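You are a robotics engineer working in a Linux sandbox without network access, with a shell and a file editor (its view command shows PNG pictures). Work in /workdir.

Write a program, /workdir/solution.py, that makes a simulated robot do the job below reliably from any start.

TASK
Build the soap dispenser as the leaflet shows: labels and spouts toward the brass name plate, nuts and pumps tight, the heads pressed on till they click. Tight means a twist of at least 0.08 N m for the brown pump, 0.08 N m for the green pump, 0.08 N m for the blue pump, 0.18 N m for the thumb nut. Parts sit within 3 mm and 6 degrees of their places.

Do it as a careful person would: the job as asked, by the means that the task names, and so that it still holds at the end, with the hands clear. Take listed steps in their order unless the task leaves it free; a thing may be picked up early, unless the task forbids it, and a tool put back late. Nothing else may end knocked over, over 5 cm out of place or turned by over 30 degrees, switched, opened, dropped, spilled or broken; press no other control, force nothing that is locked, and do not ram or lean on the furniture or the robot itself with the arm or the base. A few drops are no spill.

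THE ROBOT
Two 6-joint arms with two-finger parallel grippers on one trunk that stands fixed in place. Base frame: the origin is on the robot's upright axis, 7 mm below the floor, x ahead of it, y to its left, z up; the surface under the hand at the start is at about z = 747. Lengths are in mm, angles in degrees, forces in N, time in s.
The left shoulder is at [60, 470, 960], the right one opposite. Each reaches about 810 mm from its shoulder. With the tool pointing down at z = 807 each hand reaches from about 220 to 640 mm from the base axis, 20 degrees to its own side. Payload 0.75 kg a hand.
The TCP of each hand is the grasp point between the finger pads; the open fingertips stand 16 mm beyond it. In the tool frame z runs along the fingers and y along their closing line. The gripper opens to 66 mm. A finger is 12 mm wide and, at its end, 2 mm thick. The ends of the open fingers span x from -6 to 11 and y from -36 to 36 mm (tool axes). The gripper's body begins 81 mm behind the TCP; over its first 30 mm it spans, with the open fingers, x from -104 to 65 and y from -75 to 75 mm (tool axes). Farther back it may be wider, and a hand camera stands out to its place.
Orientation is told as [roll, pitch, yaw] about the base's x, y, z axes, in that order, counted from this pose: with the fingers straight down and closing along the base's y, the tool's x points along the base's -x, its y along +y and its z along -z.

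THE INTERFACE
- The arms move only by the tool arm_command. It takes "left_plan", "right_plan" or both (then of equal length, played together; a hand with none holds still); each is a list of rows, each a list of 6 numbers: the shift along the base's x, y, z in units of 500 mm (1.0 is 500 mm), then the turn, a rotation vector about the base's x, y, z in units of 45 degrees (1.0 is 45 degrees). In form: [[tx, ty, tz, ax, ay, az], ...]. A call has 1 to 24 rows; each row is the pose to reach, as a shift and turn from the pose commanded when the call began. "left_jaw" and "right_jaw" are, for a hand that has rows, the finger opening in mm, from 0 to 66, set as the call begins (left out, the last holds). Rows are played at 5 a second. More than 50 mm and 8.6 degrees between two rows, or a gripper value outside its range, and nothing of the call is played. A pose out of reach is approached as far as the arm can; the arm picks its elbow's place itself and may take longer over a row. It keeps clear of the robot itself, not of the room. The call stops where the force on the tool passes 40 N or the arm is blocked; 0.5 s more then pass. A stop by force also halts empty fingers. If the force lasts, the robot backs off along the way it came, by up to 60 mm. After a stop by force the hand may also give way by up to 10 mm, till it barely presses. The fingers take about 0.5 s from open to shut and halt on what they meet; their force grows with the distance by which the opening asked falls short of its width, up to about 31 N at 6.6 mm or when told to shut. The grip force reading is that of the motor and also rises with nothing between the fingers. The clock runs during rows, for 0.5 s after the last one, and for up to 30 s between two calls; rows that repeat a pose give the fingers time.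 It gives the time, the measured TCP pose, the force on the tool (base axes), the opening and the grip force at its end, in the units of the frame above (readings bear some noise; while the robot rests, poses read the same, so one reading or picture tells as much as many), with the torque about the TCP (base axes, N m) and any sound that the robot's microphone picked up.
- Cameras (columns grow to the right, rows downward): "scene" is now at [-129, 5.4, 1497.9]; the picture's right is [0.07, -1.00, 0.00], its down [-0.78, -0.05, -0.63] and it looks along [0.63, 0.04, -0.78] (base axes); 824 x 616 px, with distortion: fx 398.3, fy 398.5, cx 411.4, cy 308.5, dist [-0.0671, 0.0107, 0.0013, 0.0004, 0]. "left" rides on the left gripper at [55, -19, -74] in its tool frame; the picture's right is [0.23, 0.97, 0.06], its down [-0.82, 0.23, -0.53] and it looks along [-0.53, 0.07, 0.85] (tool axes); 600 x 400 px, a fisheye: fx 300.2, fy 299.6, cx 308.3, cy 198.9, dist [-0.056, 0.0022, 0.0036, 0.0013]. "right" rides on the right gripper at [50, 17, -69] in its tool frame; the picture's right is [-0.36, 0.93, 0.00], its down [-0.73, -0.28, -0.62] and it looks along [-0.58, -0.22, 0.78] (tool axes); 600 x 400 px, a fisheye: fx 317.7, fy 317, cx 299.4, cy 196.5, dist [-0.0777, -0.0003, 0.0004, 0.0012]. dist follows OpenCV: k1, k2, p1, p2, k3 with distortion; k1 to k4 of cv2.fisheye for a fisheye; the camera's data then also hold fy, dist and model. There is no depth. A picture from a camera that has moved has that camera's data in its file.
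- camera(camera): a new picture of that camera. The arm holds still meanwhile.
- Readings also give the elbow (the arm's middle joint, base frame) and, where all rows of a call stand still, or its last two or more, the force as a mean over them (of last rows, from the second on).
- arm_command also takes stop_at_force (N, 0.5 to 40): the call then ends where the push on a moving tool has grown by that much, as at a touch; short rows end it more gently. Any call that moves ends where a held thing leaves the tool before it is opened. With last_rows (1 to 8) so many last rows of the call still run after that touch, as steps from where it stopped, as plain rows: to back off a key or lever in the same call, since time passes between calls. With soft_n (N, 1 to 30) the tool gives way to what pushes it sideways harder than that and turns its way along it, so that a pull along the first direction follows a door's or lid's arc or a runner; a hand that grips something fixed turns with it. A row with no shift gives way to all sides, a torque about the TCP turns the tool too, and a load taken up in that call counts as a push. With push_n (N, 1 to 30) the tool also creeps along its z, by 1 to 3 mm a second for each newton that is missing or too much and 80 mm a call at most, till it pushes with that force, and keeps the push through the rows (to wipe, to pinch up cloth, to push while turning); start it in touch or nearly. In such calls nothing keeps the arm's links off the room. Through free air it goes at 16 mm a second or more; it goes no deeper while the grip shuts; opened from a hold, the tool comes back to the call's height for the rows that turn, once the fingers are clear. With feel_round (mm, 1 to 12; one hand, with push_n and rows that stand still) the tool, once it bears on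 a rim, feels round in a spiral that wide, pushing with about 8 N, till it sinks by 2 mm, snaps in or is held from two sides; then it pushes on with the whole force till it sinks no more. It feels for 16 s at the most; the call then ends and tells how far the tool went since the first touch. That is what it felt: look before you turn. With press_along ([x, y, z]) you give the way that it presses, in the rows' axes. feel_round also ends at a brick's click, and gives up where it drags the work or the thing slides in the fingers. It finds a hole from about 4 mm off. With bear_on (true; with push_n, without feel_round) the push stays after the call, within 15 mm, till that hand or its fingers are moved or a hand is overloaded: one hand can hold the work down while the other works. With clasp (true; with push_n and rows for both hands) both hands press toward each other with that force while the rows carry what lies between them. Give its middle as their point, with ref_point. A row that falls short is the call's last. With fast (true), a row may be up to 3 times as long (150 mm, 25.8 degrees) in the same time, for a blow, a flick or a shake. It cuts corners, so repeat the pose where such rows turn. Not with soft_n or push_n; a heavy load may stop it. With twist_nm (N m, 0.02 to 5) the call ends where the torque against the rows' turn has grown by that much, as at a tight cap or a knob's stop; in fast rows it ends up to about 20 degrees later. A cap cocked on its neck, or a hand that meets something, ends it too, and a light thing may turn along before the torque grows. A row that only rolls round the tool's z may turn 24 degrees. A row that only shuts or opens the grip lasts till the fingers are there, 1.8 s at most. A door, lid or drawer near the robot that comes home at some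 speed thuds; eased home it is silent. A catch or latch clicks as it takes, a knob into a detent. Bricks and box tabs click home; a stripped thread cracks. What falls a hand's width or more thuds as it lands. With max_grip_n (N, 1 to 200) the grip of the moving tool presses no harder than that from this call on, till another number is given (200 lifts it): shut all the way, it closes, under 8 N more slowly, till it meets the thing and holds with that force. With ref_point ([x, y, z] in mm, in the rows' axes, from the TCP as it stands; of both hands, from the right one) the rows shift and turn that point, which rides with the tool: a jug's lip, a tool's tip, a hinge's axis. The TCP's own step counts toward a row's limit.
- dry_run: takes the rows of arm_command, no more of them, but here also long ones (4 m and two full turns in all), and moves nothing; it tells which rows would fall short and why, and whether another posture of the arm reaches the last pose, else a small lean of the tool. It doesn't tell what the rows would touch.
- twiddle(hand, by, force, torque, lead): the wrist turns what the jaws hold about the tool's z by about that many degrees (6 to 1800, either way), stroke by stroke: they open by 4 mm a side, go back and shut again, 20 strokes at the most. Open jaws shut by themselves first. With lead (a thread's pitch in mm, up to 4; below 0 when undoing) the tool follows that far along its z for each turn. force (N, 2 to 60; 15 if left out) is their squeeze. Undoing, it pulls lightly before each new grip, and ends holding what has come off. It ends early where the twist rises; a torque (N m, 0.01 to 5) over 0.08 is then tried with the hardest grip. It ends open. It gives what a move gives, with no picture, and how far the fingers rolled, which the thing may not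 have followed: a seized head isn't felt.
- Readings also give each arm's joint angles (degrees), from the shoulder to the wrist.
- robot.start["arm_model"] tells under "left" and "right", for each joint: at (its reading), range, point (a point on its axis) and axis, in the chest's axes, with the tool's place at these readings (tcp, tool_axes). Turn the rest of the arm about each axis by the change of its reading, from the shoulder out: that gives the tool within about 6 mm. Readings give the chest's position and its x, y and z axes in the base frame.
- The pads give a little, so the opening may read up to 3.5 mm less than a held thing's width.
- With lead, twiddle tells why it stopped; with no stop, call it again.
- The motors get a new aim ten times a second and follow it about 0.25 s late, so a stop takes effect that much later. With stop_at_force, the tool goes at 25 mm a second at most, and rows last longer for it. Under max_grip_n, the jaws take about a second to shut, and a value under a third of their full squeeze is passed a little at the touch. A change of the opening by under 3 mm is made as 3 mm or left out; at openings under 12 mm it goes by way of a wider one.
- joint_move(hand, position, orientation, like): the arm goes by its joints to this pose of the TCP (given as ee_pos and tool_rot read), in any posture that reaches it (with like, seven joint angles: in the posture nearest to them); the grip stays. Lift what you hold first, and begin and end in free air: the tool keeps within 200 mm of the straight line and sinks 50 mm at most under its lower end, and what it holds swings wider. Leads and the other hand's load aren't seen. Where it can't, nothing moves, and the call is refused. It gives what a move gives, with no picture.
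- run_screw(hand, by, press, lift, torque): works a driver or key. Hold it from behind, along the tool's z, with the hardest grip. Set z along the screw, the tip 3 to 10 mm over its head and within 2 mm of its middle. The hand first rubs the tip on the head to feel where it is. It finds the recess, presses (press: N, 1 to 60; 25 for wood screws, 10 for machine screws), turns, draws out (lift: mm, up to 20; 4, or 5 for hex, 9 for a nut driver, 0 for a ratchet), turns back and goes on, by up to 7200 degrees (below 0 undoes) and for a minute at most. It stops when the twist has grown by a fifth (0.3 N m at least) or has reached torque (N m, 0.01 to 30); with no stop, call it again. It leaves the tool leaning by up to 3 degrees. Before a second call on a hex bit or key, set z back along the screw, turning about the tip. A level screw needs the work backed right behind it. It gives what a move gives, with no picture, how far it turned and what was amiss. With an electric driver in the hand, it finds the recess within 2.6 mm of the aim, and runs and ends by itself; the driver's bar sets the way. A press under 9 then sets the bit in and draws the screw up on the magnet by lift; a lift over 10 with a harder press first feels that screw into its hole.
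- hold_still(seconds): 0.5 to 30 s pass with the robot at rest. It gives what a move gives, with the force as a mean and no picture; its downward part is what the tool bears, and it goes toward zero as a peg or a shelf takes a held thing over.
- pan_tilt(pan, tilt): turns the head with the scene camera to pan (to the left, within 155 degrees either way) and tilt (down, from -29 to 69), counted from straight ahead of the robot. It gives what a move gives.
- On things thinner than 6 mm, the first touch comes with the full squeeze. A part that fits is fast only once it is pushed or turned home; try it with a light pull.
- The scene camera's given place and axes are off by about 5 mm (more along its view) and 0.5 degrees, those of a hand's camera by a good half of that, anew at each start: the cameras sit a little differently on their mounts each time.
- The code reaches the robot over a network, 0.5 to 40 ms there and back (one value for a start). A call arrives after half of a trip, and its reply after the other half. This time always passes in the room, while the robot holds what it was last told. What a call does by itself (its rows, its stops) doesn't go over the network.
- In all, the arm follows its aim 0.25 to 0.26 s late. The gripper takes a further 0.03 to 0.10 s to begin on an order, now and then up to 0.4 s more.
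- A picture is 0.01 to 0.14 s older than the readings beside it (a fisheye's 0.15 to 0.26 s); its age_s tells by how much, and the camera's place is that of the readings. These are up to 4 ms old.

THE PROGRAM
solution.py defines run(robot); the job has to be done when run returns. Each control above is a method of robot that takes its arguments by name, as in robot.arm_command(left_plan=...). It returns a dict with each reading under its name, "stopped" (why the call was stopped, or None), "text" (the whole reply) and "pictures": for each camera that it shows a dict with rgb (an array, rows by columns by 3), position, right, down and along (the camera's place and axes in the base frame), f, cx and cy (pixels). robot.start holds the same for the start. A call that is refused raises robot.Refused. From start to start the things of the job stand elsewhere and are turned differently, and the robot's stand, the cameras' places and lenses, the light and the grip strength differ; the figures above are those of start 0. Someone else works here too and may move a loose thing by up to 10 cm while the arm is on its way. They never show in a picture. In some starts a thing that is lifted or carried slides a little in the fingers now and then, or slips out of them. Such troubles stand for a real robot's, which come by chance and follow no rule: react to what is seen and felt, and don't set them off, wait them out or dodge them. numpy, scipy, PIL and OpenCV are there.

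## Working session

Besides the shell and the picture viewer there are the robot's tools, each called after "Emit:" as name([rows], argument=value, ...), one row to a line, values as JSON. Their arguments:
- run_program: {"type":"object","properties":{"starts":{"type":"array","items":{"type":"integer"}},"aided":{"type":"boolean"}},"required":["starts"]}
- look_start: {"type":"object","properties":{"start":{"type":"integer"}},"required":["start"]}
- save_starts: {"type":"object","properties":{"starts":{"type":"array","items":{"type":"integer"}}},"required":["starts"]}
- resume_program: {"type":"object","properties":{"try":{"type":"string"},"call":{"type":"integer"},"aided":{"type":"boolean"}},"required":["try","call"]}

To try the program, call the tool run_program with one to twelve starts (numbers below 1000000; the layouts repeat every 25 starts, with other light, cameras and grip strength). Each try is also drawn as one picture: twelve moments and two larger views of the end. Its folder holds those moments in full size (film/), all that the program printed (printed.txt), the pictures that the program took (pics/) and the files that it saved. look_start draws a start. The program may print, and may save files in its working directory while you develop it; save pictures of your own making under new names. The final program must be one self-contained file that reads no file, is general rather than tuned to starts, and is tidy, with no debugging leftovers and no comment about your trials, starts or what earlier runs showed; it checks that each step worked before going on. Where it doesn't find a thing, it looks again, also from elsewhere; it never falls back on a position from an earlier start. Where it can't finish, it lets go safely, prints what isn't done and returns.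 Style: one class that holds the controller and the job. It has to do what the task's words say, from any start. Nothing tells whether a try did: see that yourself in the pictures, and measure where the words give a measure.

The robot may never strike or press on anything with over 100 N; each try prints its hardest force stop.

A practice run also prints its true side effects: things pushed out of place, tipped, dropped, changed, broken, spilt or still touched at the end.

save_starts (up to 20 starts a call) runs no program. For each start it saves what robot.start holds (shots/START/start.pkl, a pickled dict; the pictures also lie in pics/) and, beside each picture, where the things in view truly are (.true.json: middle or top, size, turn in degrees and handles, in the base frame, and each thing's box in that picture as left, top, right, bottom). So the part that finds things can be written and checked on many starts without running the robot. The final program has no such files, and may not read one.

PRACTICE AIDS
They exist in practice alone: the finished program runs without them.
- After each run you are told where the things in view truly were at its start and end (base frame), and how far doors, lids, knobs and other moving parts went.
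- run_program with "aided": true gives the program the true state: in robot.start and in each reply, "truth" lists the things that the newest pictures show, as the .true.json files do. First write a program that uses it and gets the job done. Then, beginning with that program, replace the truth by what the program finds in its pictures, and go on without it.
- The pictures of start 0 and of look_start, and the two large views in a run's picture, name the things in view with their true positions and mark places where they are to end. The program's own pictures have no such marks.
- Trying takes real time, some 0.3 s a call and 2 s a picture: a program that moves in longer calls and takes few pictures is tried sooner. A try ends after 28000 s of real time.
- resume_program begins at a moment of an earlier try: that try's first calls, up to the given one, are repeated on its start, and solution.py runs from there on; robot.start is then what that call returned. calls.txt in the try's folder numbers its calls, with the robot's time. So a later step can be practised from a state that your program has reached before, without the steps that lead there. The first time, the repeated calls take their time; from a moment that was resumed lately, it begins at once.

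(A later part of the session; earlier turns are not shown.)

```bash
cd /workdir && wc -l src/*.py && cat src/00*.py src/10*.py src/20*.py
```

```text
  159 src/10_geometry.py
  217 src/20_shapes.py
  327 src/30_vision.py
   92 src/40_hand.py
  139 src/50_state.py
  190 src/55_seeing.py
  165 src/60_moving.py
   91 src/65_finding.py
  228 src/70_handling.py
  356 src/80_job.py
 1964 total
"""Builds the soap dispenser: bottles, lock bar, thumb nuts, pumps and heads.

The parts are found by colour and fitted by their edges. One Kalman filter holds their poses
together with the errors of the arms and cameras, and every picture refines it. Each part is
looked at before it is gripped, in the hand, and in its place.

Lengths are in mm and angles in degrees. A pose is a 4x4 matrix, a step is a shift and a
rotation vector. Most helpers also take stacks of them.
"""
from functools import reduce
from types import SimpleNamespace as Record

import cv2
import numpy as np
from scipy.spatial.transform import Rotation

X, Y, Z = np.eye(3)
ROOM = np.eye(4)
DOWN = np.diag([-1.0, 1.0, -1.0, 1.0])


# Geometry

def length(vector):
    return np.linalg.norm(vector, axis=-1)


def unit(vector):
    return vector / np.maximum(length(vector), 1e-9)[..., None]


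def shift(position):
    pose = np.tile(np.eye(4), np.shape(position)[:-1] + (1, 1))
    pose[..., :3, 3] = position
    return pose


def turn(axis, angle=1.0):
    vector = np.radians(axis * np.asarray(angle, float)[..., None])
    size = length(vector)[..., None, None]
    skew = np.cross(np.eye(3), unit(vector)[..., None, :])
    pose = shift(0 * vector)
    pose[..., :3, :3] += np.sin(size) * skew + (1 - np.cos(size)) * skew @ skew
    return pose


def invert(pose):
    return np.linalg.inv(pose)


def carry(pose, points):
    """Points of the pose's own frame, in the frame that holds the pose."""
    points = np.asarray(points, float)
    origin = pose[..., :3, 3] if points.ndim == 1 else pose[..., None, :3, 3]
    return points @ np.swapaxes(pose[..., :3, :3], -1, -2) + origin


def nudge(pose, step):
    step = np.asarray(step, float)
    moved = turn(step[..., 3:]) @ pose
    moved[..., :3, 3] = pose[..., :3, 3] + step[..., :3]
    return moved


def gap(goal, pose):
    """The step that nudges the pose to the goal."""
    rotation = Rotation.from_matrix(goal[:3, :3] @ pose[:3, :3].T)
    return np.r_[goal[:3, 3] - pose[:3, 3], rotation.as_rotvec(degrees=True)]


def leverage(parent, pose, pivot):
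    """Turns a step of a pose within its parent into a step about a pivot in the room."""
    axes = parent[:3, :3]
    matrix = np.kron(np.eye(2), axes)
    matrix[:3, 3:] = np.radians(np.cross(axes.T, pivot - carry(parent, pose[:3, 3]))).T
    return matrix


def heading(vector):
    return np.degrees(np.arctan2(vector[..., 1], vector[..., 0]))


def slant(vector):
    """Angle between a unit vector and straight up."""
    return np.degrees(np.arccos(np.clip(vector[..., 2], -1, 1)))


def grid(*axes):
    return np.stack(np.meshgrid(*axes, indexing="ij"), -1).reshape(-1, len(axes)).astype(float)


# Arm kinematics, in the shoulder's frame. The joints are waist, shoulder, elbow, forearm roll,
# wrist bend and wrist roll; with all of them at zero the arm points straight up.

UPPER_ARM, FOREARM, HAND = 305.9, 300.0, 199.7
LOWEST = np.array([-120, -50, 17, -165, 16, -165])
HIGHEST = np.array([120, 78, 148, 165, 119, 165])
GIVE = np.array([0.3, 0.2, 0.2, 1.5, 1, 3])  # degrees for a newton metre


def forward(joints):
    """Elbow, wrist centre and tool pose."""
    waist, shoulder, elbow, roll, bend, spin = np.moveaxis(joints, -1, 0)
    upper = turn(Z, waist) @ turn(Y, shoulder) @ shift(Z * UPPER_ARM)
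    fore = upper @ turn(Y, elbow) @ shift(Z * FOREARM)
    tool = fore @ turn(Z, roll) @ turn(Y, bend) @ turn(Z, spin) @ shift(Z * HAND)
    return upper[..., :3, 3], fore[..., :3, 3], tool


def inverse(tool):
    """Joints for a tool pose, with the elbow up and the wrist bent forward."""
    wrist = carry(tool, -Z * HAND)
    span = length(wrist)
    cosine = (span ** 2 - UPPER_ARM ** 2 - FOREARM ** 2) / (2 * UPPER_ARM * FOREARM)
    elbow = np.arccos(np.clip(cosine, -1, 1))
    inner = np.arctan2(FOREARM * np.sin(elbow), UPPER_ARM + FOREARM * np.cos(elbow))
    waist, elbow = heading(wrist), np.degrees(elbow)
    shoulder = slant(unit(wrist)) - np.degrees(inner)
    hand = turn(Y, -shoulder - elbow) @ turn(Z, -waist) @ tool
    along, back = hand[..., :3, 2], hand[..., 2, :3] * (-1, 1, 1)
    return np.stack([waist, shoulder, elbow, heading(along), slant(along), heading(back)], -1)


def jacobian(joints):
    """The tool's step for a degree of each joint."""
    poses = forward(joints + 0.01 * np.eye(7, 6))[2]
    return np.array([gap(pose, poses[6]) for pose in poses[:6]]).T / 0.01


def headroom(joints):
    """How far the joints are from their limits; negative beyond them."""
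    return np.minimum(joints - LOWEST, HIGHEST - joints).min(-1)


def through(corners):
    """A path through these postures, in steps that each fit into one row."""
    path = [corners[0]]
    for start, end in zip(corners, corners[1:]):
        poses = forward(np.linspace(start, end, 5))[2]
        steps = np.array([gap(*pair) for pair in zip(poses[1:], poses)]).reshape(4, 2, 3)
        count = int(np.ceil(4 * np.max(length(steps) / (38, 6.5))))
        path += list(np.linspace(start, end, count + 1)[1:])
    return np.array(path + [corners[-1]])


def friction(joints):
    """Half the dead band of each joint's drive, and the lead that makes up for its sag."""
    elbow, wrist, tool = forward(joints)
    spans = np.array([elbow, wrist - elbow, tool[:3, 3] - wrist]) @ turn(Z, joints[0])[:3, 0]
    upper, lower = np.array([[18.6, 11.25, 3.5], [0, 11.25, 3.5]]) @ spans / 1000
    band = np.array([0.14, 0.05 + 0.11 * abs(upper), 0.22, 0.15, 0.15, 0.06])
    return band, np.array([0, -0.14 * upper, -0.2 * lower, 0, 0, 0])


def commanded(joints, lag):
    """The pose that has to be commanded for the joints to trail it by this lag."""
    return forward(joints + lag + friction(joints)[1])[2]


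# Shapes. A shape has edge samples for fitting, skin samples for colour, and convex solids
# (rows of planes, negative inside) for hiding and for collisions.

SILHOUETTE, CREASE, OPENING, FLANK = range(4)
TABLE, LABEL, PALE, SLATE, BLACK, BRASS, WOOD, BROWN, GREEN, BLUE = range(10)
MARKS = (LABEL, BRASS)
SIDES = 12


def shape(edges=(), skin=(), solids=()):
    return Record(edges=np.vstack([np.zeros((0, 15)), *edges]),
                  skin=np.vstack([np.zeros((0, 8)), *skin]),
                  solids=np.reshape(solids, (-1, SIDES + 2, 4)))


def join(*parts):
    return shape([part.edges for part in parts], [part.skin for part in parts],
                 np.concatenate([part.solids for part in parts]))


def moved(body, pose):
    edges, skin, rotation = body.edges.copy(), body.skin.copy(), pose[:3, :3].T
    edges[:, :12] = (edges[:, :12].reshape(-1, 3) @ rotation).reshape(-1, 12)
    skin[:, :6] = (skin[:, :6].reshape(-1, 3) @ rotation).reshape(-1, 6)
    edges[:, :3] += pose[:3, 3]
    skin[:, :3] += pose[:3, 3]
    return shape([edges], [skin], placed(body.solids, pose))


def placed(solids, pose, grow=0.0):
    return solids @ invert(pose) - (0, 0, 0, grow)


def thinned(body, count):
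    """The same shape with about that many samples of each sort."""
    def pick(samples):
        golden = np.arange(len(samples)) * 0.618034 % 1
        return samples[golden * len(samples) < count]
    return shape([pick(body.edges)], [pick(body.skin)], body.solids)


def rows(points, *columns):
    return np.hstack([points] + [np.ones((len(points), 1)) * np.reshape(column, (-1, width))
                                 for column, width in columns])


def spread(start, end, spacing):
    """Evenly spread values or points between two ends, and their true spacing."""
    start, end = np.asarray(start, float), np.asarray(end, float)
    size = np.linalg.norm(end - start)
    count = max(2, round(size / spacing))
    return np.linspace(start, end, 2 * count + 1)[1::2], size / count


def edge(start, end, face, other, radius=0, kind=CREASE):
    """A straight edge between two faces. A rounded one is given by its axis."""
    along = np.subtract(end, start)
    points, spacing = spread(start, end, 1.5 + length(along) / 40)
    return shape([rows(points, (unit(along), 3), (face, 3), (other, 3),
                       ((radius, kind, spacing), 3))])


def circle(count):
    return turn(Z, spread(0, 360, 360 / count)[0])[:, :3, 0]


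def rim(centre, radius, up=1, rounding=0, kind=SILHOUETTE):
    outward = circle(int(8 + 2 * radius))
    points = centre + outward * (radius - rounding) - Z * up * rounding
    return shape([rows(points, (np.cross(Z, outward), 3), (Z * up, 3), (outward, 3),
                       ((rounding, kind, 2 * np.pi * radius / len(points)), 3))])


def crease(height, radius):
    """The near side of a circular crease, which counts little from afar."""
    ring = rim(Z * height, radius, -1)
    ring.edges[:, 14] /= 3
    return ring


def solid(normals, points):
    planes = np.c_[normals, -np.sum(np.multiply(normals, points), -1)]
    return shape(solids=np.resize(planes, (SIDES + 2, 4)))


def block(low, high, paint, rounding=0, kind=CREASE):
    ends = np.array([low, high], float)
    core = ends + [[rounding], [-rounding]]
    parts = [solid(np.r_[-np.eye(3), np.eye(3)],
                   np.repeat(ends + [[0.3 * rounding], [-0.3 * rounding]], 3, 0))]
    for axis in range(3):
        one, two = (axis + 1) % 3, (axis + 2) % 3
        for near, far in grid((0, 1), (0, 1)).astype(int):
            line = core.copy()
            line[:, one], line[:, two] = core[near, one], core[far, two]
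            parts.append(edge(*line, np.eye(3)[one] * (2 * near - 1),
                              np.eye(3)[two] * (2 * far - 1), rounding, kind))
        for side in (0, 1):
            ticks = [spread(*span, 3 + np.ptp(span) / 22)[0] for span in ends.T]
            ticks[axis] = [ends[side, axis]]
            points = grid(*ticks)
            area = np.ptp(ends[:, one]) * np.ptp(ends[:, two]) / len(points)
            parts.append(shape(skin=[rows(points, (np.eye(3)[axis] * (2 * side - 1), 3),
                                          ((area, paint), 2))]))
    return join(*parts)


def rod(x, low, high, radius, paint, rounding=0, kind=SILHOUETTE):
    """An upright cylinder on the x axis."""
    foot, top, outward = np.array([x, 0, low]), np.array([x, 0, high]), circle(SIDES)
    levels, spacing = spread(foot, top, 3 + (high - low) / 22)
    wall = (levels[:, None] + outward * radius).reshape(-1, 3)
    cap = np.vstack([outward * radius * 0.4, outward * radius * 0.8])
    skin = [rows(wall, (np.tile(outward, (len(levels), 1)), 3),
                 ((2 * np.pi * radius * spacing / SIDES, paint), 2))]
    skin += [rows(centre + cap, (Z * up, 3), ((np.pi * radius ** 2 / len(cap), paint), 2))
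             for centre, up in ((foot, -1), (top, 1))]
    inset = 0.97 * radius - 0.3 * rounding
    return join(shape(skin=skin),
                solid(np.r_[outward, [-Z, Z]],
                      np.r_[foot + outward * inset, [foot, top - 0.3 * rounding * Z]]),
                *[edge(foot, top - Z * rounding, X, Y, side * radius, FLANK) for side in (-1, 1)],
                rim(top, radius, 1, rounding, kind), rim(foot, radius, -1))


def repaint(body, low, high, paint):
    points = body.skin[:, :3]
    body.skin[np.all((points >= low) & (points <= high), -1), 7] = paint
    return body


def bare(body):
    return shape(skin=[body.skin], solids=body.solids)


def finger(side):
    """A wedge on its root, counted from its half of the opening."""
    tip = np.array([[-1.4, 0, 16], [8.6, 0, 16], [8.6, 1.7, 16], [-1.4, 1.7, 16]]) * (1, side, 1)
    root = np.c_[[-16.4, 16.9, 16.9, -16.4], side * np.repeat([4.14, 20.2], 2), [-26] * 4]
    faces = side * unit(np.cross(np.roll(tip, -1, 0) - tip, tip - root))
    low, high = sorted([side * 8, side * 33])
    parts = [solid(np.r_[faces, [Z, -Z]], np.r_[tip, [tip[0], root[0]]]),
             bare(block((-18, low, -75), (28, high, -27), BLACK))]
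    for k, share in enumerate((1.6, 0.85, 0.85, 0.85)):
        end = tip[k] + (root[k] - tip[k]) * share
        parts += [edge(tip[k], end, faces[k - 1], faces[k], kind=SILHOUETTE),
                  edge(tip[k], tip[(k + 1) % 4], faces[k], Z, kind=SILHOUETTE)]
    return join(*parts)


def make_base():
    body = block((-135, -39, 0), (135, 39, 35.5), SLATE)
    walls = [((-135, -39, 0), (135, 39, 12))]
    walls += [((-135, y, 0), (135, y + 14, 35.5)) for y in (-39, 25)]
    walls += [((x, -39, 0), (x + size, 39, 35.5))
              for x, size in ((-135, 48), (-37, 12), (25, 12), (87, 48))]
    body.solids = join(*[block(*wall, SLATE) for wall in walls]).solids
    parts = [repaint(body, (-40, -40, 9), (40, -38, 26), BRASS)]
    for x in POCKETS:
        repaint(body, (x - 25, -25, 35), (x + 25, 25, 36), BLACK)
        for across, along in ((X, Y), (-X, Y), (Y, X), (-Y, X)):
            middle = X * x + Z * 35.5 + across * 25
            parts.append(edge(middle - along * 25, middle + along * 25, Z, -across, kind=OPENING))
    for x in POSTS:
        parts += [rod(x, 35.5, 107.5, 6.9, PALE), bare(rod(x, 107.5, 122, 3, PALE))]
    return join(*parts)


def make_bottle(paint):
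    body = block((-23.1, -23.1, 0), (23.1, 23.1, 92.7), paint, 3, SILHOUETTE)
    return join(repaint(body, (-17, -24, 33), (17, -23, 82), LABEL),
                rod(0, 97, 122, 10.5, paint), rim(Z * 122, 8.4, kind=OPENING))


def make_bar():
    body = block((-132, -20, 0), (132, 20, 6), PALE, kind=SILHOUETTE)
    for x in POCKETS:
        body.skin = body.skin[length(body.skin[:, :2] - (x, 0)) > 14]
    return join(body, *[rim((x, 0, 6), 12.7, kind=OPENING) for x in POCKETS],
                *[rim((x, 0, 6), 3.9, kind=OPENING) for x in POSTS])


def make_pump(paint):
    return join(rod(0, 0, 18, 16, paint, 2.5), bare(rod(0, 18, 25, 8, paint)),
                rod(0, 25, 35.7, 4, PALE, 1.5), rod(0, -14, 0, 5.6, PALE),
                rod(0, -98, -19, 2, PALE),
                *[crease(*ring) for ring in ((18, 14.5), (18, 8), (25, 8), (35.7, 3))])


def make_head(paint):
    return join(rod(0, 0, 20, 12.5, paint, 2.7), crease(20, 11),
                block((-3.9, -35.8, 12.3), (3.9, -11.5, 19.7), paint, 1.5, SILHOUETTE))


def make_nut():
    return rod(0, 0, 16, 13.1, BRASS, 3.5)


def make_stand():
    parts = [block((-95, -24, 102.2), (95, 24, 110), WOOD)]
    for x in (-89, 89):
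        parts += [block((x - 5.7, -24, 11), (x + 5.7, 24, 102.2), WOOD),
                  block((x - 14, -45, 0), (x + 14, 45, 11.3), WOOD)]
    return join(*parts, *[rim((x, 0, 110), 8.3, kind=OPENING) for x in (-60, 0, 60)])


def make_leaflet():
    board = moved(block((-210, 0, 0), (210, 2, 303), LABEL, kind=SILHOUETTE), turn(X, -29.2))
    return join(board, shape(solids=block((-205, 140, 0), (205, 190, 230), LABEL).solids))


POCKETS, POSTS = (-62, 0, 62), (-116, 116)
FINGERS = {side: finger(side) for side in (-1, 1)}
TABLE_TOP = solid([Z], [-1.5 * Z]).solids
BAR_REST = block((-100, -62, -14), (100, 62, -5), WOOD).solids
STAND_PLACE = block((-103, -45, 0), (103, 45, 110), WOOD).solids
FINISHED = block((-135, -39, 0), (135, 39, 160), SLATE).solidscat: 'src/00*.py': No such file or directory
```

```bash
cd /workdir && cat src/30*.py
```

```text
# Pictures

AREA = np.array([[180, -760], [950, 680]])


def camera_pose(picture):
    left, _, right = np.linalg.svd(np.c_[picture["right"], picture["down"], picture["along"]])
    pose = shift(picture["position"])
    pose[:3, :3] = left @ right
    return pose


def make_view(picture):
    return Record(image=cv2.GaussianBlur(picture["rgb"].astype(np.float32), (0, 0), 0.7),
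                  focal=np.array([picture["f"], picture["fy"]]),
                  centre=np.array([picture["cx"], picture["cy"]]),
                  lens=np.array(picture["dist"], float), fisheye=picture["model"] == "fisheye",
                  pose=camera_pose(picture))


def project(view, points):
    local, k = carry(invert(view.pose), points), view.lens
    if view.fisheye:
        radius = np.maximum(length(local[..., :2]), 1e-9)
        angle = np.arctan2(radius, local[..., 2])
        bent = angle * np.polyval([*k[::-1], 1], np.minimum(angle ** 2, 2))
        return local[..., :2] * (bent / radius)[..., None] * view.focal + view.centre
    flat = local[..., :2] / np.maximum(local[..., 2:], 1)
    square = np.minimum(np.sum(flat ** 2, -1, keepdims=True), 2.5)
    bent = flat * (np.polyval([k[4], k[1], k[0], 1], square) + 2 * flat @ k[[[3], [2]]])
    return (bent + square * k[[3, 2]]) * view.focal + view.centre


def rays(view, pixels):
    matrix = np.r_[np.c_[np.diag(view.focal), view.centre], [Z]]
    undistort = cv2.fisheye.undistortPoints if view.fisheye else cv2.undistortPoints
    flat = undistort(np.reshape(pixels, (-1, 1, 2)).astype(float), matrix, view.lens)[:, 0]
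    return unit(np.c_[flat, np.ones(len(flat))]) @ view.pose[:3, :3].T


def inside(view, pixels):
    size = np.array(view.image.shape[1::-1])
    good = np.all((pixels > 3) & (pixels < size - 4), -1)
    return good & (length(pixels - size / 2) < 0.48 * size[0]) if view.fisheye else good


def sample(image, pixels):
    if not pixels.size:
        return np.zeros(pixels.shape[:-1] + image.shape[2:])
    where = pixels.reshape(-1, pixels.shape[-2], 2).astype(np.float32)
    values = cv2.remap(image, where, None, cv2.INTER_LINEAR)
    return values.reshape(pixels.shape[:-1] + image.shape[2:])


def cells(view, pixels):
    """Row and column of each pixel; those outside fall on the picture's blank border."""
    height, width = view.image.shape[:2]
    whole = np.clip(pixels + 0.5, 0, (width - 1, height - 1)).astype(int)
    return whole[..., 1], whole[..., 0]


def hidden(solids, eye, points):
    """Which points a solid hides from the eye."""
    planes = solids.reshape(-1, 4).astype(np.float32)
    start = (planes[:, :3] @ eye + planes[:, 3]).astype(np.float32)
    end = points.astype(np.float32) @ planes[:, :3].T + planes[:, 3]
    crossing = start / np.where(start == end, 1e-9, start - end)
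    enter = np.where(start > 0, np.where(end > 0, 2, crossing), 0)
    leave = np.where((start <= 0) & (end > 0), crossing, 1)
    size = (len(points), len(solids), SIDES + 2)
    return np.any(enter.reshape(size).max(-1) < leave.reshape(size).min(-1), -1)


def sight(view, solids, points, normals):
    """How well the view shows each point of a surface, from 0 to 1."""
    ray = view.pose[:3, 3] - points
    quality = np.clip(2 * np.sum(unit(ray) * normals, -1) - 0.4, 0, 1)
    quality *= np.minimum(view.focal[0] / length(ray), 1) * inside(view, project(view, points))
    quality[quality > 0] *= ~hidden(solids, view.pose[:3, 3], points[quality > 0])
    return quality


def outline(edges, eye):
    """Where the edge samples lie as seen from the eye, and which of them show."""
    point, along, face, other = np.split(edges[:, :12], 4, 1)
    radius, kind = edges[:, 12], edges[:, 13]
    ray = unit(eye - point)
    one, two = np.sum(face * ray, -1), np.sum(other * ray, -1)
    outward = unit(np.cross(along, ray))
    sign = np.where(kind == FLANK, 1, np.sign(np.sum((face + other) * outward, -1)))
    shows = np.select([kind == SILHOUETTE, kind == CREASE, kind == OPENING],
                      [one * two < 0, np.maximum(one, two) > 0, one > 0.08], True)
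    return point + outward * (sign * radius)[..., None], shows


def visible(view, body, pose, screens):
    """The samples of a body that show in the picture, past the solids in front of it."""
    eye = carry(invert(pose), view.pose[:3, 3])
    solids = np.r_[placed(body.solids, pose, -0.6), screens]

    def clear(points, shows):
        points = carry(pose, points)
        shows &= inside(view, project(view, points))
        shows[shows] = ~hidden(solids, view.pose[:3, 3], points[shows])
        return shows

    return shape([body.edges[clear(*outline(body.edges, eye))]],
                 [body.skin[clear(body.skin[:, :3], footprint(body.skin, eye) > 0)]])


def footprint(skin, eye):
    """The solid angle of each skin sample. Glancing faces mirror the room and count less."""
    ray = eye - skin[:, :3]
    facing = np.sum(unit(ray) * skin[:, 3:6], -1)
    return skin[:, 6] * np.maximum(facing - 0.25, 0) / np.sum(ray ** 2, -1)


def trace(view, edges, pose):
    """Edge samples in the room and in the picture, with their normals and weights there."""
    points = carry(pose, outline(edges, carry(invert(pose), view.pose[:3, 3]))[0])
    pixels = project(view, points)
    along = project(view, points + edges[:, 3:6] @ pose[:3, :3].T * 0.1) - pixels
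    weight = np.minimum(length(along) * edges[:, 14] * 10 / 4, 1)
    return points, pixels, unit(along[:, ::-1] * (-1, 1)), weight


def match(view, pixels, normals, reach):
    """How far the picture's edges lie along the normals, and how sure each one is."""
    offsets = np.arange(-np.ceil(2.5 * reach) - 2, np.ceil(2.5 * reach) + 2.1, 0.5)
    colours = sample(view.image, pixels[:, None] + normals[:, None] * offsets[:, None])
    slope = length(colours[:, 2:] - colours[:, :-2])
    before, middle, after = slope[:, :-2], slope[:, 1:-1], slope[:, 2:]
    fine = 0.25 * (before - after) / np.minimum(before - 2 * middle + after, -1e-6)
    places = offsets[2:-2] + np.clip(fine, -0.5, 0.5)
    votes = ((middle > before) & (middle >= after)) * (middle ** 2 / (middle ** 2 + 50)) ** 2
    votes = votes * np.sqrt(middle / 20) * np.exp(-0.5 * (places / reach) ** 2)
    total = votes.sum(-1)
    return np.sum(votes * places, -1) / (total + 1e-9), total / (total + 0.15)


def slopes(view, points, pixels, normals, pivot):
    """How far each edge moves along its normal for a step of its body about the pivot."""
    moved = project(view, points + 0.1 * np.eye(3)[:, None]) - pixels
    gradient = np.sum(moved * normals, -1).T * 10
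    return np.c_[gradient, np.radians(np.cross(points - pivot, gradient))]


# Colour. A tint is the log of red over green, of blue over green and of the brightness, all
# against the table's, which takes out the light and the camera's cast. Each paint has a mean
# tint, a tolerance, and the paints that it can't be told from.

PAINTS = {
    TABLE: ((0, 0, -0.15), (0.025, 0.03, 0.25), [LABEL]),
    LABEL: ((-0.01, 0.06, -0.05), (0.04, 0.07, 0.2), [TABLE, PALE]),
    PALE: ((-0.035, 0.11, 0), (0.04, 0.07, 0.25), [LABEL]),
    SLATE: ((-0.08, 0.18, -0.85), (0.05, 0.08, 0.3), []),
    BLACK: ((-0.04, 0.14, -1.8), (0.06, 0.1, 0.35), [SLATE]),
    BRASS: ((0.14, -0.47, -0.55), (0.05, 0.13, 0.3), []),
    WOOD: ((0.19, -0.2, -0.65), (0.06, 0.09, 0.35), [BROWN]),
    BROWN: ((0.37, -0.27, -0.85), (0.11, 0.16, 0.35), [WOOD]),
    GREEN: ((-0.29, -0.15, -0.7), (0.11, 0.09, 0.35), []),
    BLUE: ((-0.34, 0.43, -0.7), (0.13, 0.12, 0.35), []),
}


def tints(colours):
    return np.log(colours + 4) @ np.float32([[1, 0, 1 / 3], [-1, -1, 1 / 3], [0, 1, 1 / 3]])


def appraise(view, table_tint):
    """Maps the evidence for each paint (-1 to 1) and for edges, by their doubled angle."""
    height, width = view.image.shape[:2]
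    valid = inside(view, grid(range(height), range(width))[:, ::-1]).reshape(height, width)
    tint = np.moveaxis(tints(view.image) - np.float32(table_tint), -1, 0).copy()
    distance = np.array([np.sqrt(sum(((channel - centre) / tolerance) ** 2
                                     for channel, centre, tolerance in zip(tint, *paint[:2])))
                         for paint in PAINTS.values()])
    view.paints = np.empty_like(distance)
    for paint, (_, _, akin) in PAINTS.items():
        rivals = [other for other in PAINTS if other != paint and other not in akin]
        nearest = np.minimum(distance[rivals].min(0), 5)
        view.paints[paint] = np.clip(nearest - distance[paint], -1, 1) * valid
    glare = valid & (tint[2] > -0.35) & (distance[TABLE] > 2.5)
    view.paints[SLATE:] = np.maximum(view.paints[SLATE:], np.where(glare, 0.15, -1))
    across, down = cv2.Sobel(view.image, -1, 1, 0) / 8, cv2.Sobel(view.image, -1, 0, 1) / 8
    power = np.sum(across ** 2 + down ** 2, -1) + 40
    grain = np.dstack([np.sum(down ** 2 - across ** 2, -1), -2 * np.sum(across * down, -1)])
    grain *= (valid / power)[..., None]
    view.grain = 0.6 * (cv2.GaussianBlur(grain, (0, 0), 0.8) + cv2.GaussianBlur(grain, (0, 0), 3))


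def likeness(view, body, paint, poses):
    """How well the picture suits the body at each pose: in colour, border and edges."""
    points, shows = outline(body.edges, carry(invert(poses), view.pose[:3, 3])[..., None, :])
    pixels = project(view, carry(poses, points))
    along = project(view, carry(poses, points + body.edges[:, 3:6])) - pixels
    span, (u, v) = shows * length(along) * body.edges[:, 14], np.moveaxis(unit(along), -1, 0)
    grain = view.grain[cells(view, pixels)]
    edges = grain[..., 0] * (u * u - v * v) + grain[..., 1] * 2 * u * v
    one, other = (view.paints[paint][cells(view, pixels + np.stack([-v, u], -1) * side)]
                  for side in (-2.5, 2.5))
    return (0.3 * colouring(view, body, poses)
            + np.sum(span * (0.5 * edges + 0.1 * abs(one - other)), -1) / (span.sum(-1) + 1e-9))


def colouring(view, body, poses, paint=None):
    """The mean evidence for the skin's own paints, or for another one."""
    area = footprint(body.skin, carry(invert(poses), view.pose[:3, 3])[..., None, :])
    where = cells(view, project(view, carry(poses, body.skin[:, :3])))
    evidence = view.paints[(paint or body.skin[:, 7].astype(int), *where)]
    return np.sum(area * evidence, -1) / (area.sum(-1) + 1e-12)


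def climb(score, poses, jitter, random):
    """Improves the best of the poses by random steps, which the jitter matrix shapes."""
    scores = score(poses)
    for count, scale in zip((24, 16, 10, 6, 4, 3, 2, 2, 1), np.geomspace(1, 0.08, 9)):
        poses = poses[np.argsort(-scores)[:count]]
        steps = random.normal(0, scale, (len(poses), 12 + 80 // count, 6)) @ jitter
        steps[:, 0] = 0
        trials = nudge(poses[:, None], steps)
        scores = score(trials)
        poses, scores = trials[np.arange(len(poses)), scores.argmax(1)], scores.max(1)
    return poses[0]


def edge_pull(view, edges, pose, reach):
    """What the edges tell about a step of their body, allowing for the model's own errors."""
    points, pixels, normals, weight = trace(view, edges, pose)
    offsets, sure = match(view, pixels, normals, reach)
    rates = slopes(view, points, pixels, normals, pose[:3, 3])
    weighted = rates.T * weight * sure / (0.6 * reach) ** 2
    ray = points.mean(0) - view.pose[:3, 3]
    size = 2 * length(points - points.mean(0)).mean() + 1
    errors = np.diag(np.repeat([0.1 + length(ray) / 1000, 10 / size], 3) ** 2)
    errors[:3, :3] += np.outer(ray, ray) * (0.5 * length(ray) / view.focal[0] / size) ** 2
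    lever = leverage(ROOM, shift(points.mean(0)), pose[:3, 3])
    damping = np.linalg.inv(np.eye(6) + weighted @ rates @ lever @ errors @ lever.T)
    return damping @ weighted @ rates, damping @ weighted @ offsets


def fit_edges(view, body, pose, expected, doubt, screens):
    """Draws a pose onto the picture's edges, held loosely to the expected one."""
    part = visible(view, body, pose, screens)
    if extent(view, part, pose) > 5:
        for reach in (2.5, 2, 1.5, 1.2, 1, 1, 1):
            weights, force = edge_pull(view, part.edges, pose, reach)
            pose = nudge(pose, np.linalg.solve(np.eye(6) + doubt @ weights,
                                               doubt @ force + gap(expected, pose)))
        part = visible(view, body, pose, screens)
    fit, seen = agreement(view, part, pose), share(view, part, body, pose)
    return Record(pose=pose, part=part, fit=fit, share=seen,
                  worth=fit * min(0.5 + seen, 1) * min(0.6 + extent(view, part, pose) / 100, 1))


def extent(view, body, pose):
    """The length of the edges in the picture, in stretches of four pixels."""
    return trace(view, body.edges, pose)[3].sum()


def agreement(view, body, pose):
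    """Near 1 where the visible samples find both their colour and their edges."""
    _, pixels, normals, weight = trace(view, body.edges, pose)
    if weight.sum() < 5:
        return 0
    across = np.c_[normals[:, 1] ** 2 - normals[:, 0] ** 2, -2 * normals.prod(-1)]
    aligned = np.sum(unit(view.grain[cells(view, pixels)]) * across, -1) > 0.5
    edges = np.average(match(view, pixels, normals, 0.8)[1] * aligned, weights=weight)
    return edges * np.clip(0.6 + colouring(view, body, pose), 0, 1)


def share(view, part, whole, pose):
    """How much of the side that faces the camera is in sight."""
    eye = carry(invert(pose), view.pose[:3, 3])
    return footprint(part.skin, eye).sum() / footprint(whole.skin, eye).sum()


def marking(view, body, paint, pose, screens):
    """Pixels that speak for the label or name plate at this pose; negative if against it.

    The mark is told by its paint, or by how its hue differs from the face around it.
    """
    face = shape(skin=[body.skin[body.skin[:, 4] == -1]], solids=body.solids)
    face = visible(view, face, pose, screens).skin
    mark, around = face[np.isin(face[:, 7], MARKS)], face[face[:, 7] == paint]
    if min(len(mark), len(around)) < 6:
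        return 0
    hues = [np.median(tints(sample(view.image, project(view, carry(pose, part[:, :3])))), 0)[:2]
            for part in (mark, around)]
    expected = np.subtract(PAINTS[int(mark[0, 7])][0], PAINTS[paint][0])[:2]
    contrast = (hues[0] - hues[1]) @ expected / (expected @ expected)
    area = footprint(mark, carry(invert(pose), view.pose[:3, 3])).sum() * view.focal.prod()
    return area * np.clip(4 * contrast - 1.2, colouring(view, shape(skin=[mark]), pose), 1)


def blank(view, bodies):
    """A copy of the view without the colour that these bodies account for."""
    mask = np.zeros(view.image.shape[:2], np.uint8)
    for body, pose, paint in bodies:
        skin = body.skin[body.skin[:, 7] == paint]
        points = carry(pose, skin[:, :3])
        radii = 1.5 + 0.7 * np.sqrt(skin[:, 6]) * view.focal[0] / length(points - view.pose[:3, 3])
        for pixel, radius in zip(project(view, points).clip(-99, 9999).round(), radii):
            cv2.circle(mask, pixel.astype(int), int(radius), 1, -1)
    return Record(**{**vars(view), "paints": np.where(mask, np.minimum(view.paints, 0),
                                                      view.paints)})


def in_area(points):
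    return np.all((points[..., :2] > AREA[0]) & (points[..., :2] < AREA[1]), -1)


def guesses(view, thing, rests, yaws, screens, random):
    """Resting poses that each put some of the thing's paint on a pixel of that paint."""
    mask = view.paints[thing.paint] > 0.5
    if mask.sum() < 12:
        return np.zeros((0, 4, 4))
    _, blobs, stats, _ = cv2.connectedComponentsWithStats(mask.astype(np.uint8))
    odds = np.maximum(stats[blobs[mask], cv2.CC_STAT_AREA], 100) ** -0.3
    ray = rays(view, random.choice(np.argwhere(mask)[:, ::-1], 12000, p=odds / odds.sum()))
    poses = turn(Z, random.uniform(*yaws, len(ray))) @ random.choice(rests, len(ray))
    spots = random.choice(thing.shape.skin[thing.shape.skin[:, 7] == thing.paint, :3], len(ray))
    spots, eye = carry(poses, spots[:, None])[:, 0], view.pose[:3, 3]
    hits = eye + ray * ((spots - eye)[:, 2] / np.minimum(ray[:, 2], -1e-3))[:, None]
    fine = np.flatnonzero(in_area(hits))[:3000]
    fine = fine[~hidden(screens, eye, hits[fine])][:1500]
    return shift(hits[fine] - spots[fine]) @ poses[fine]
```

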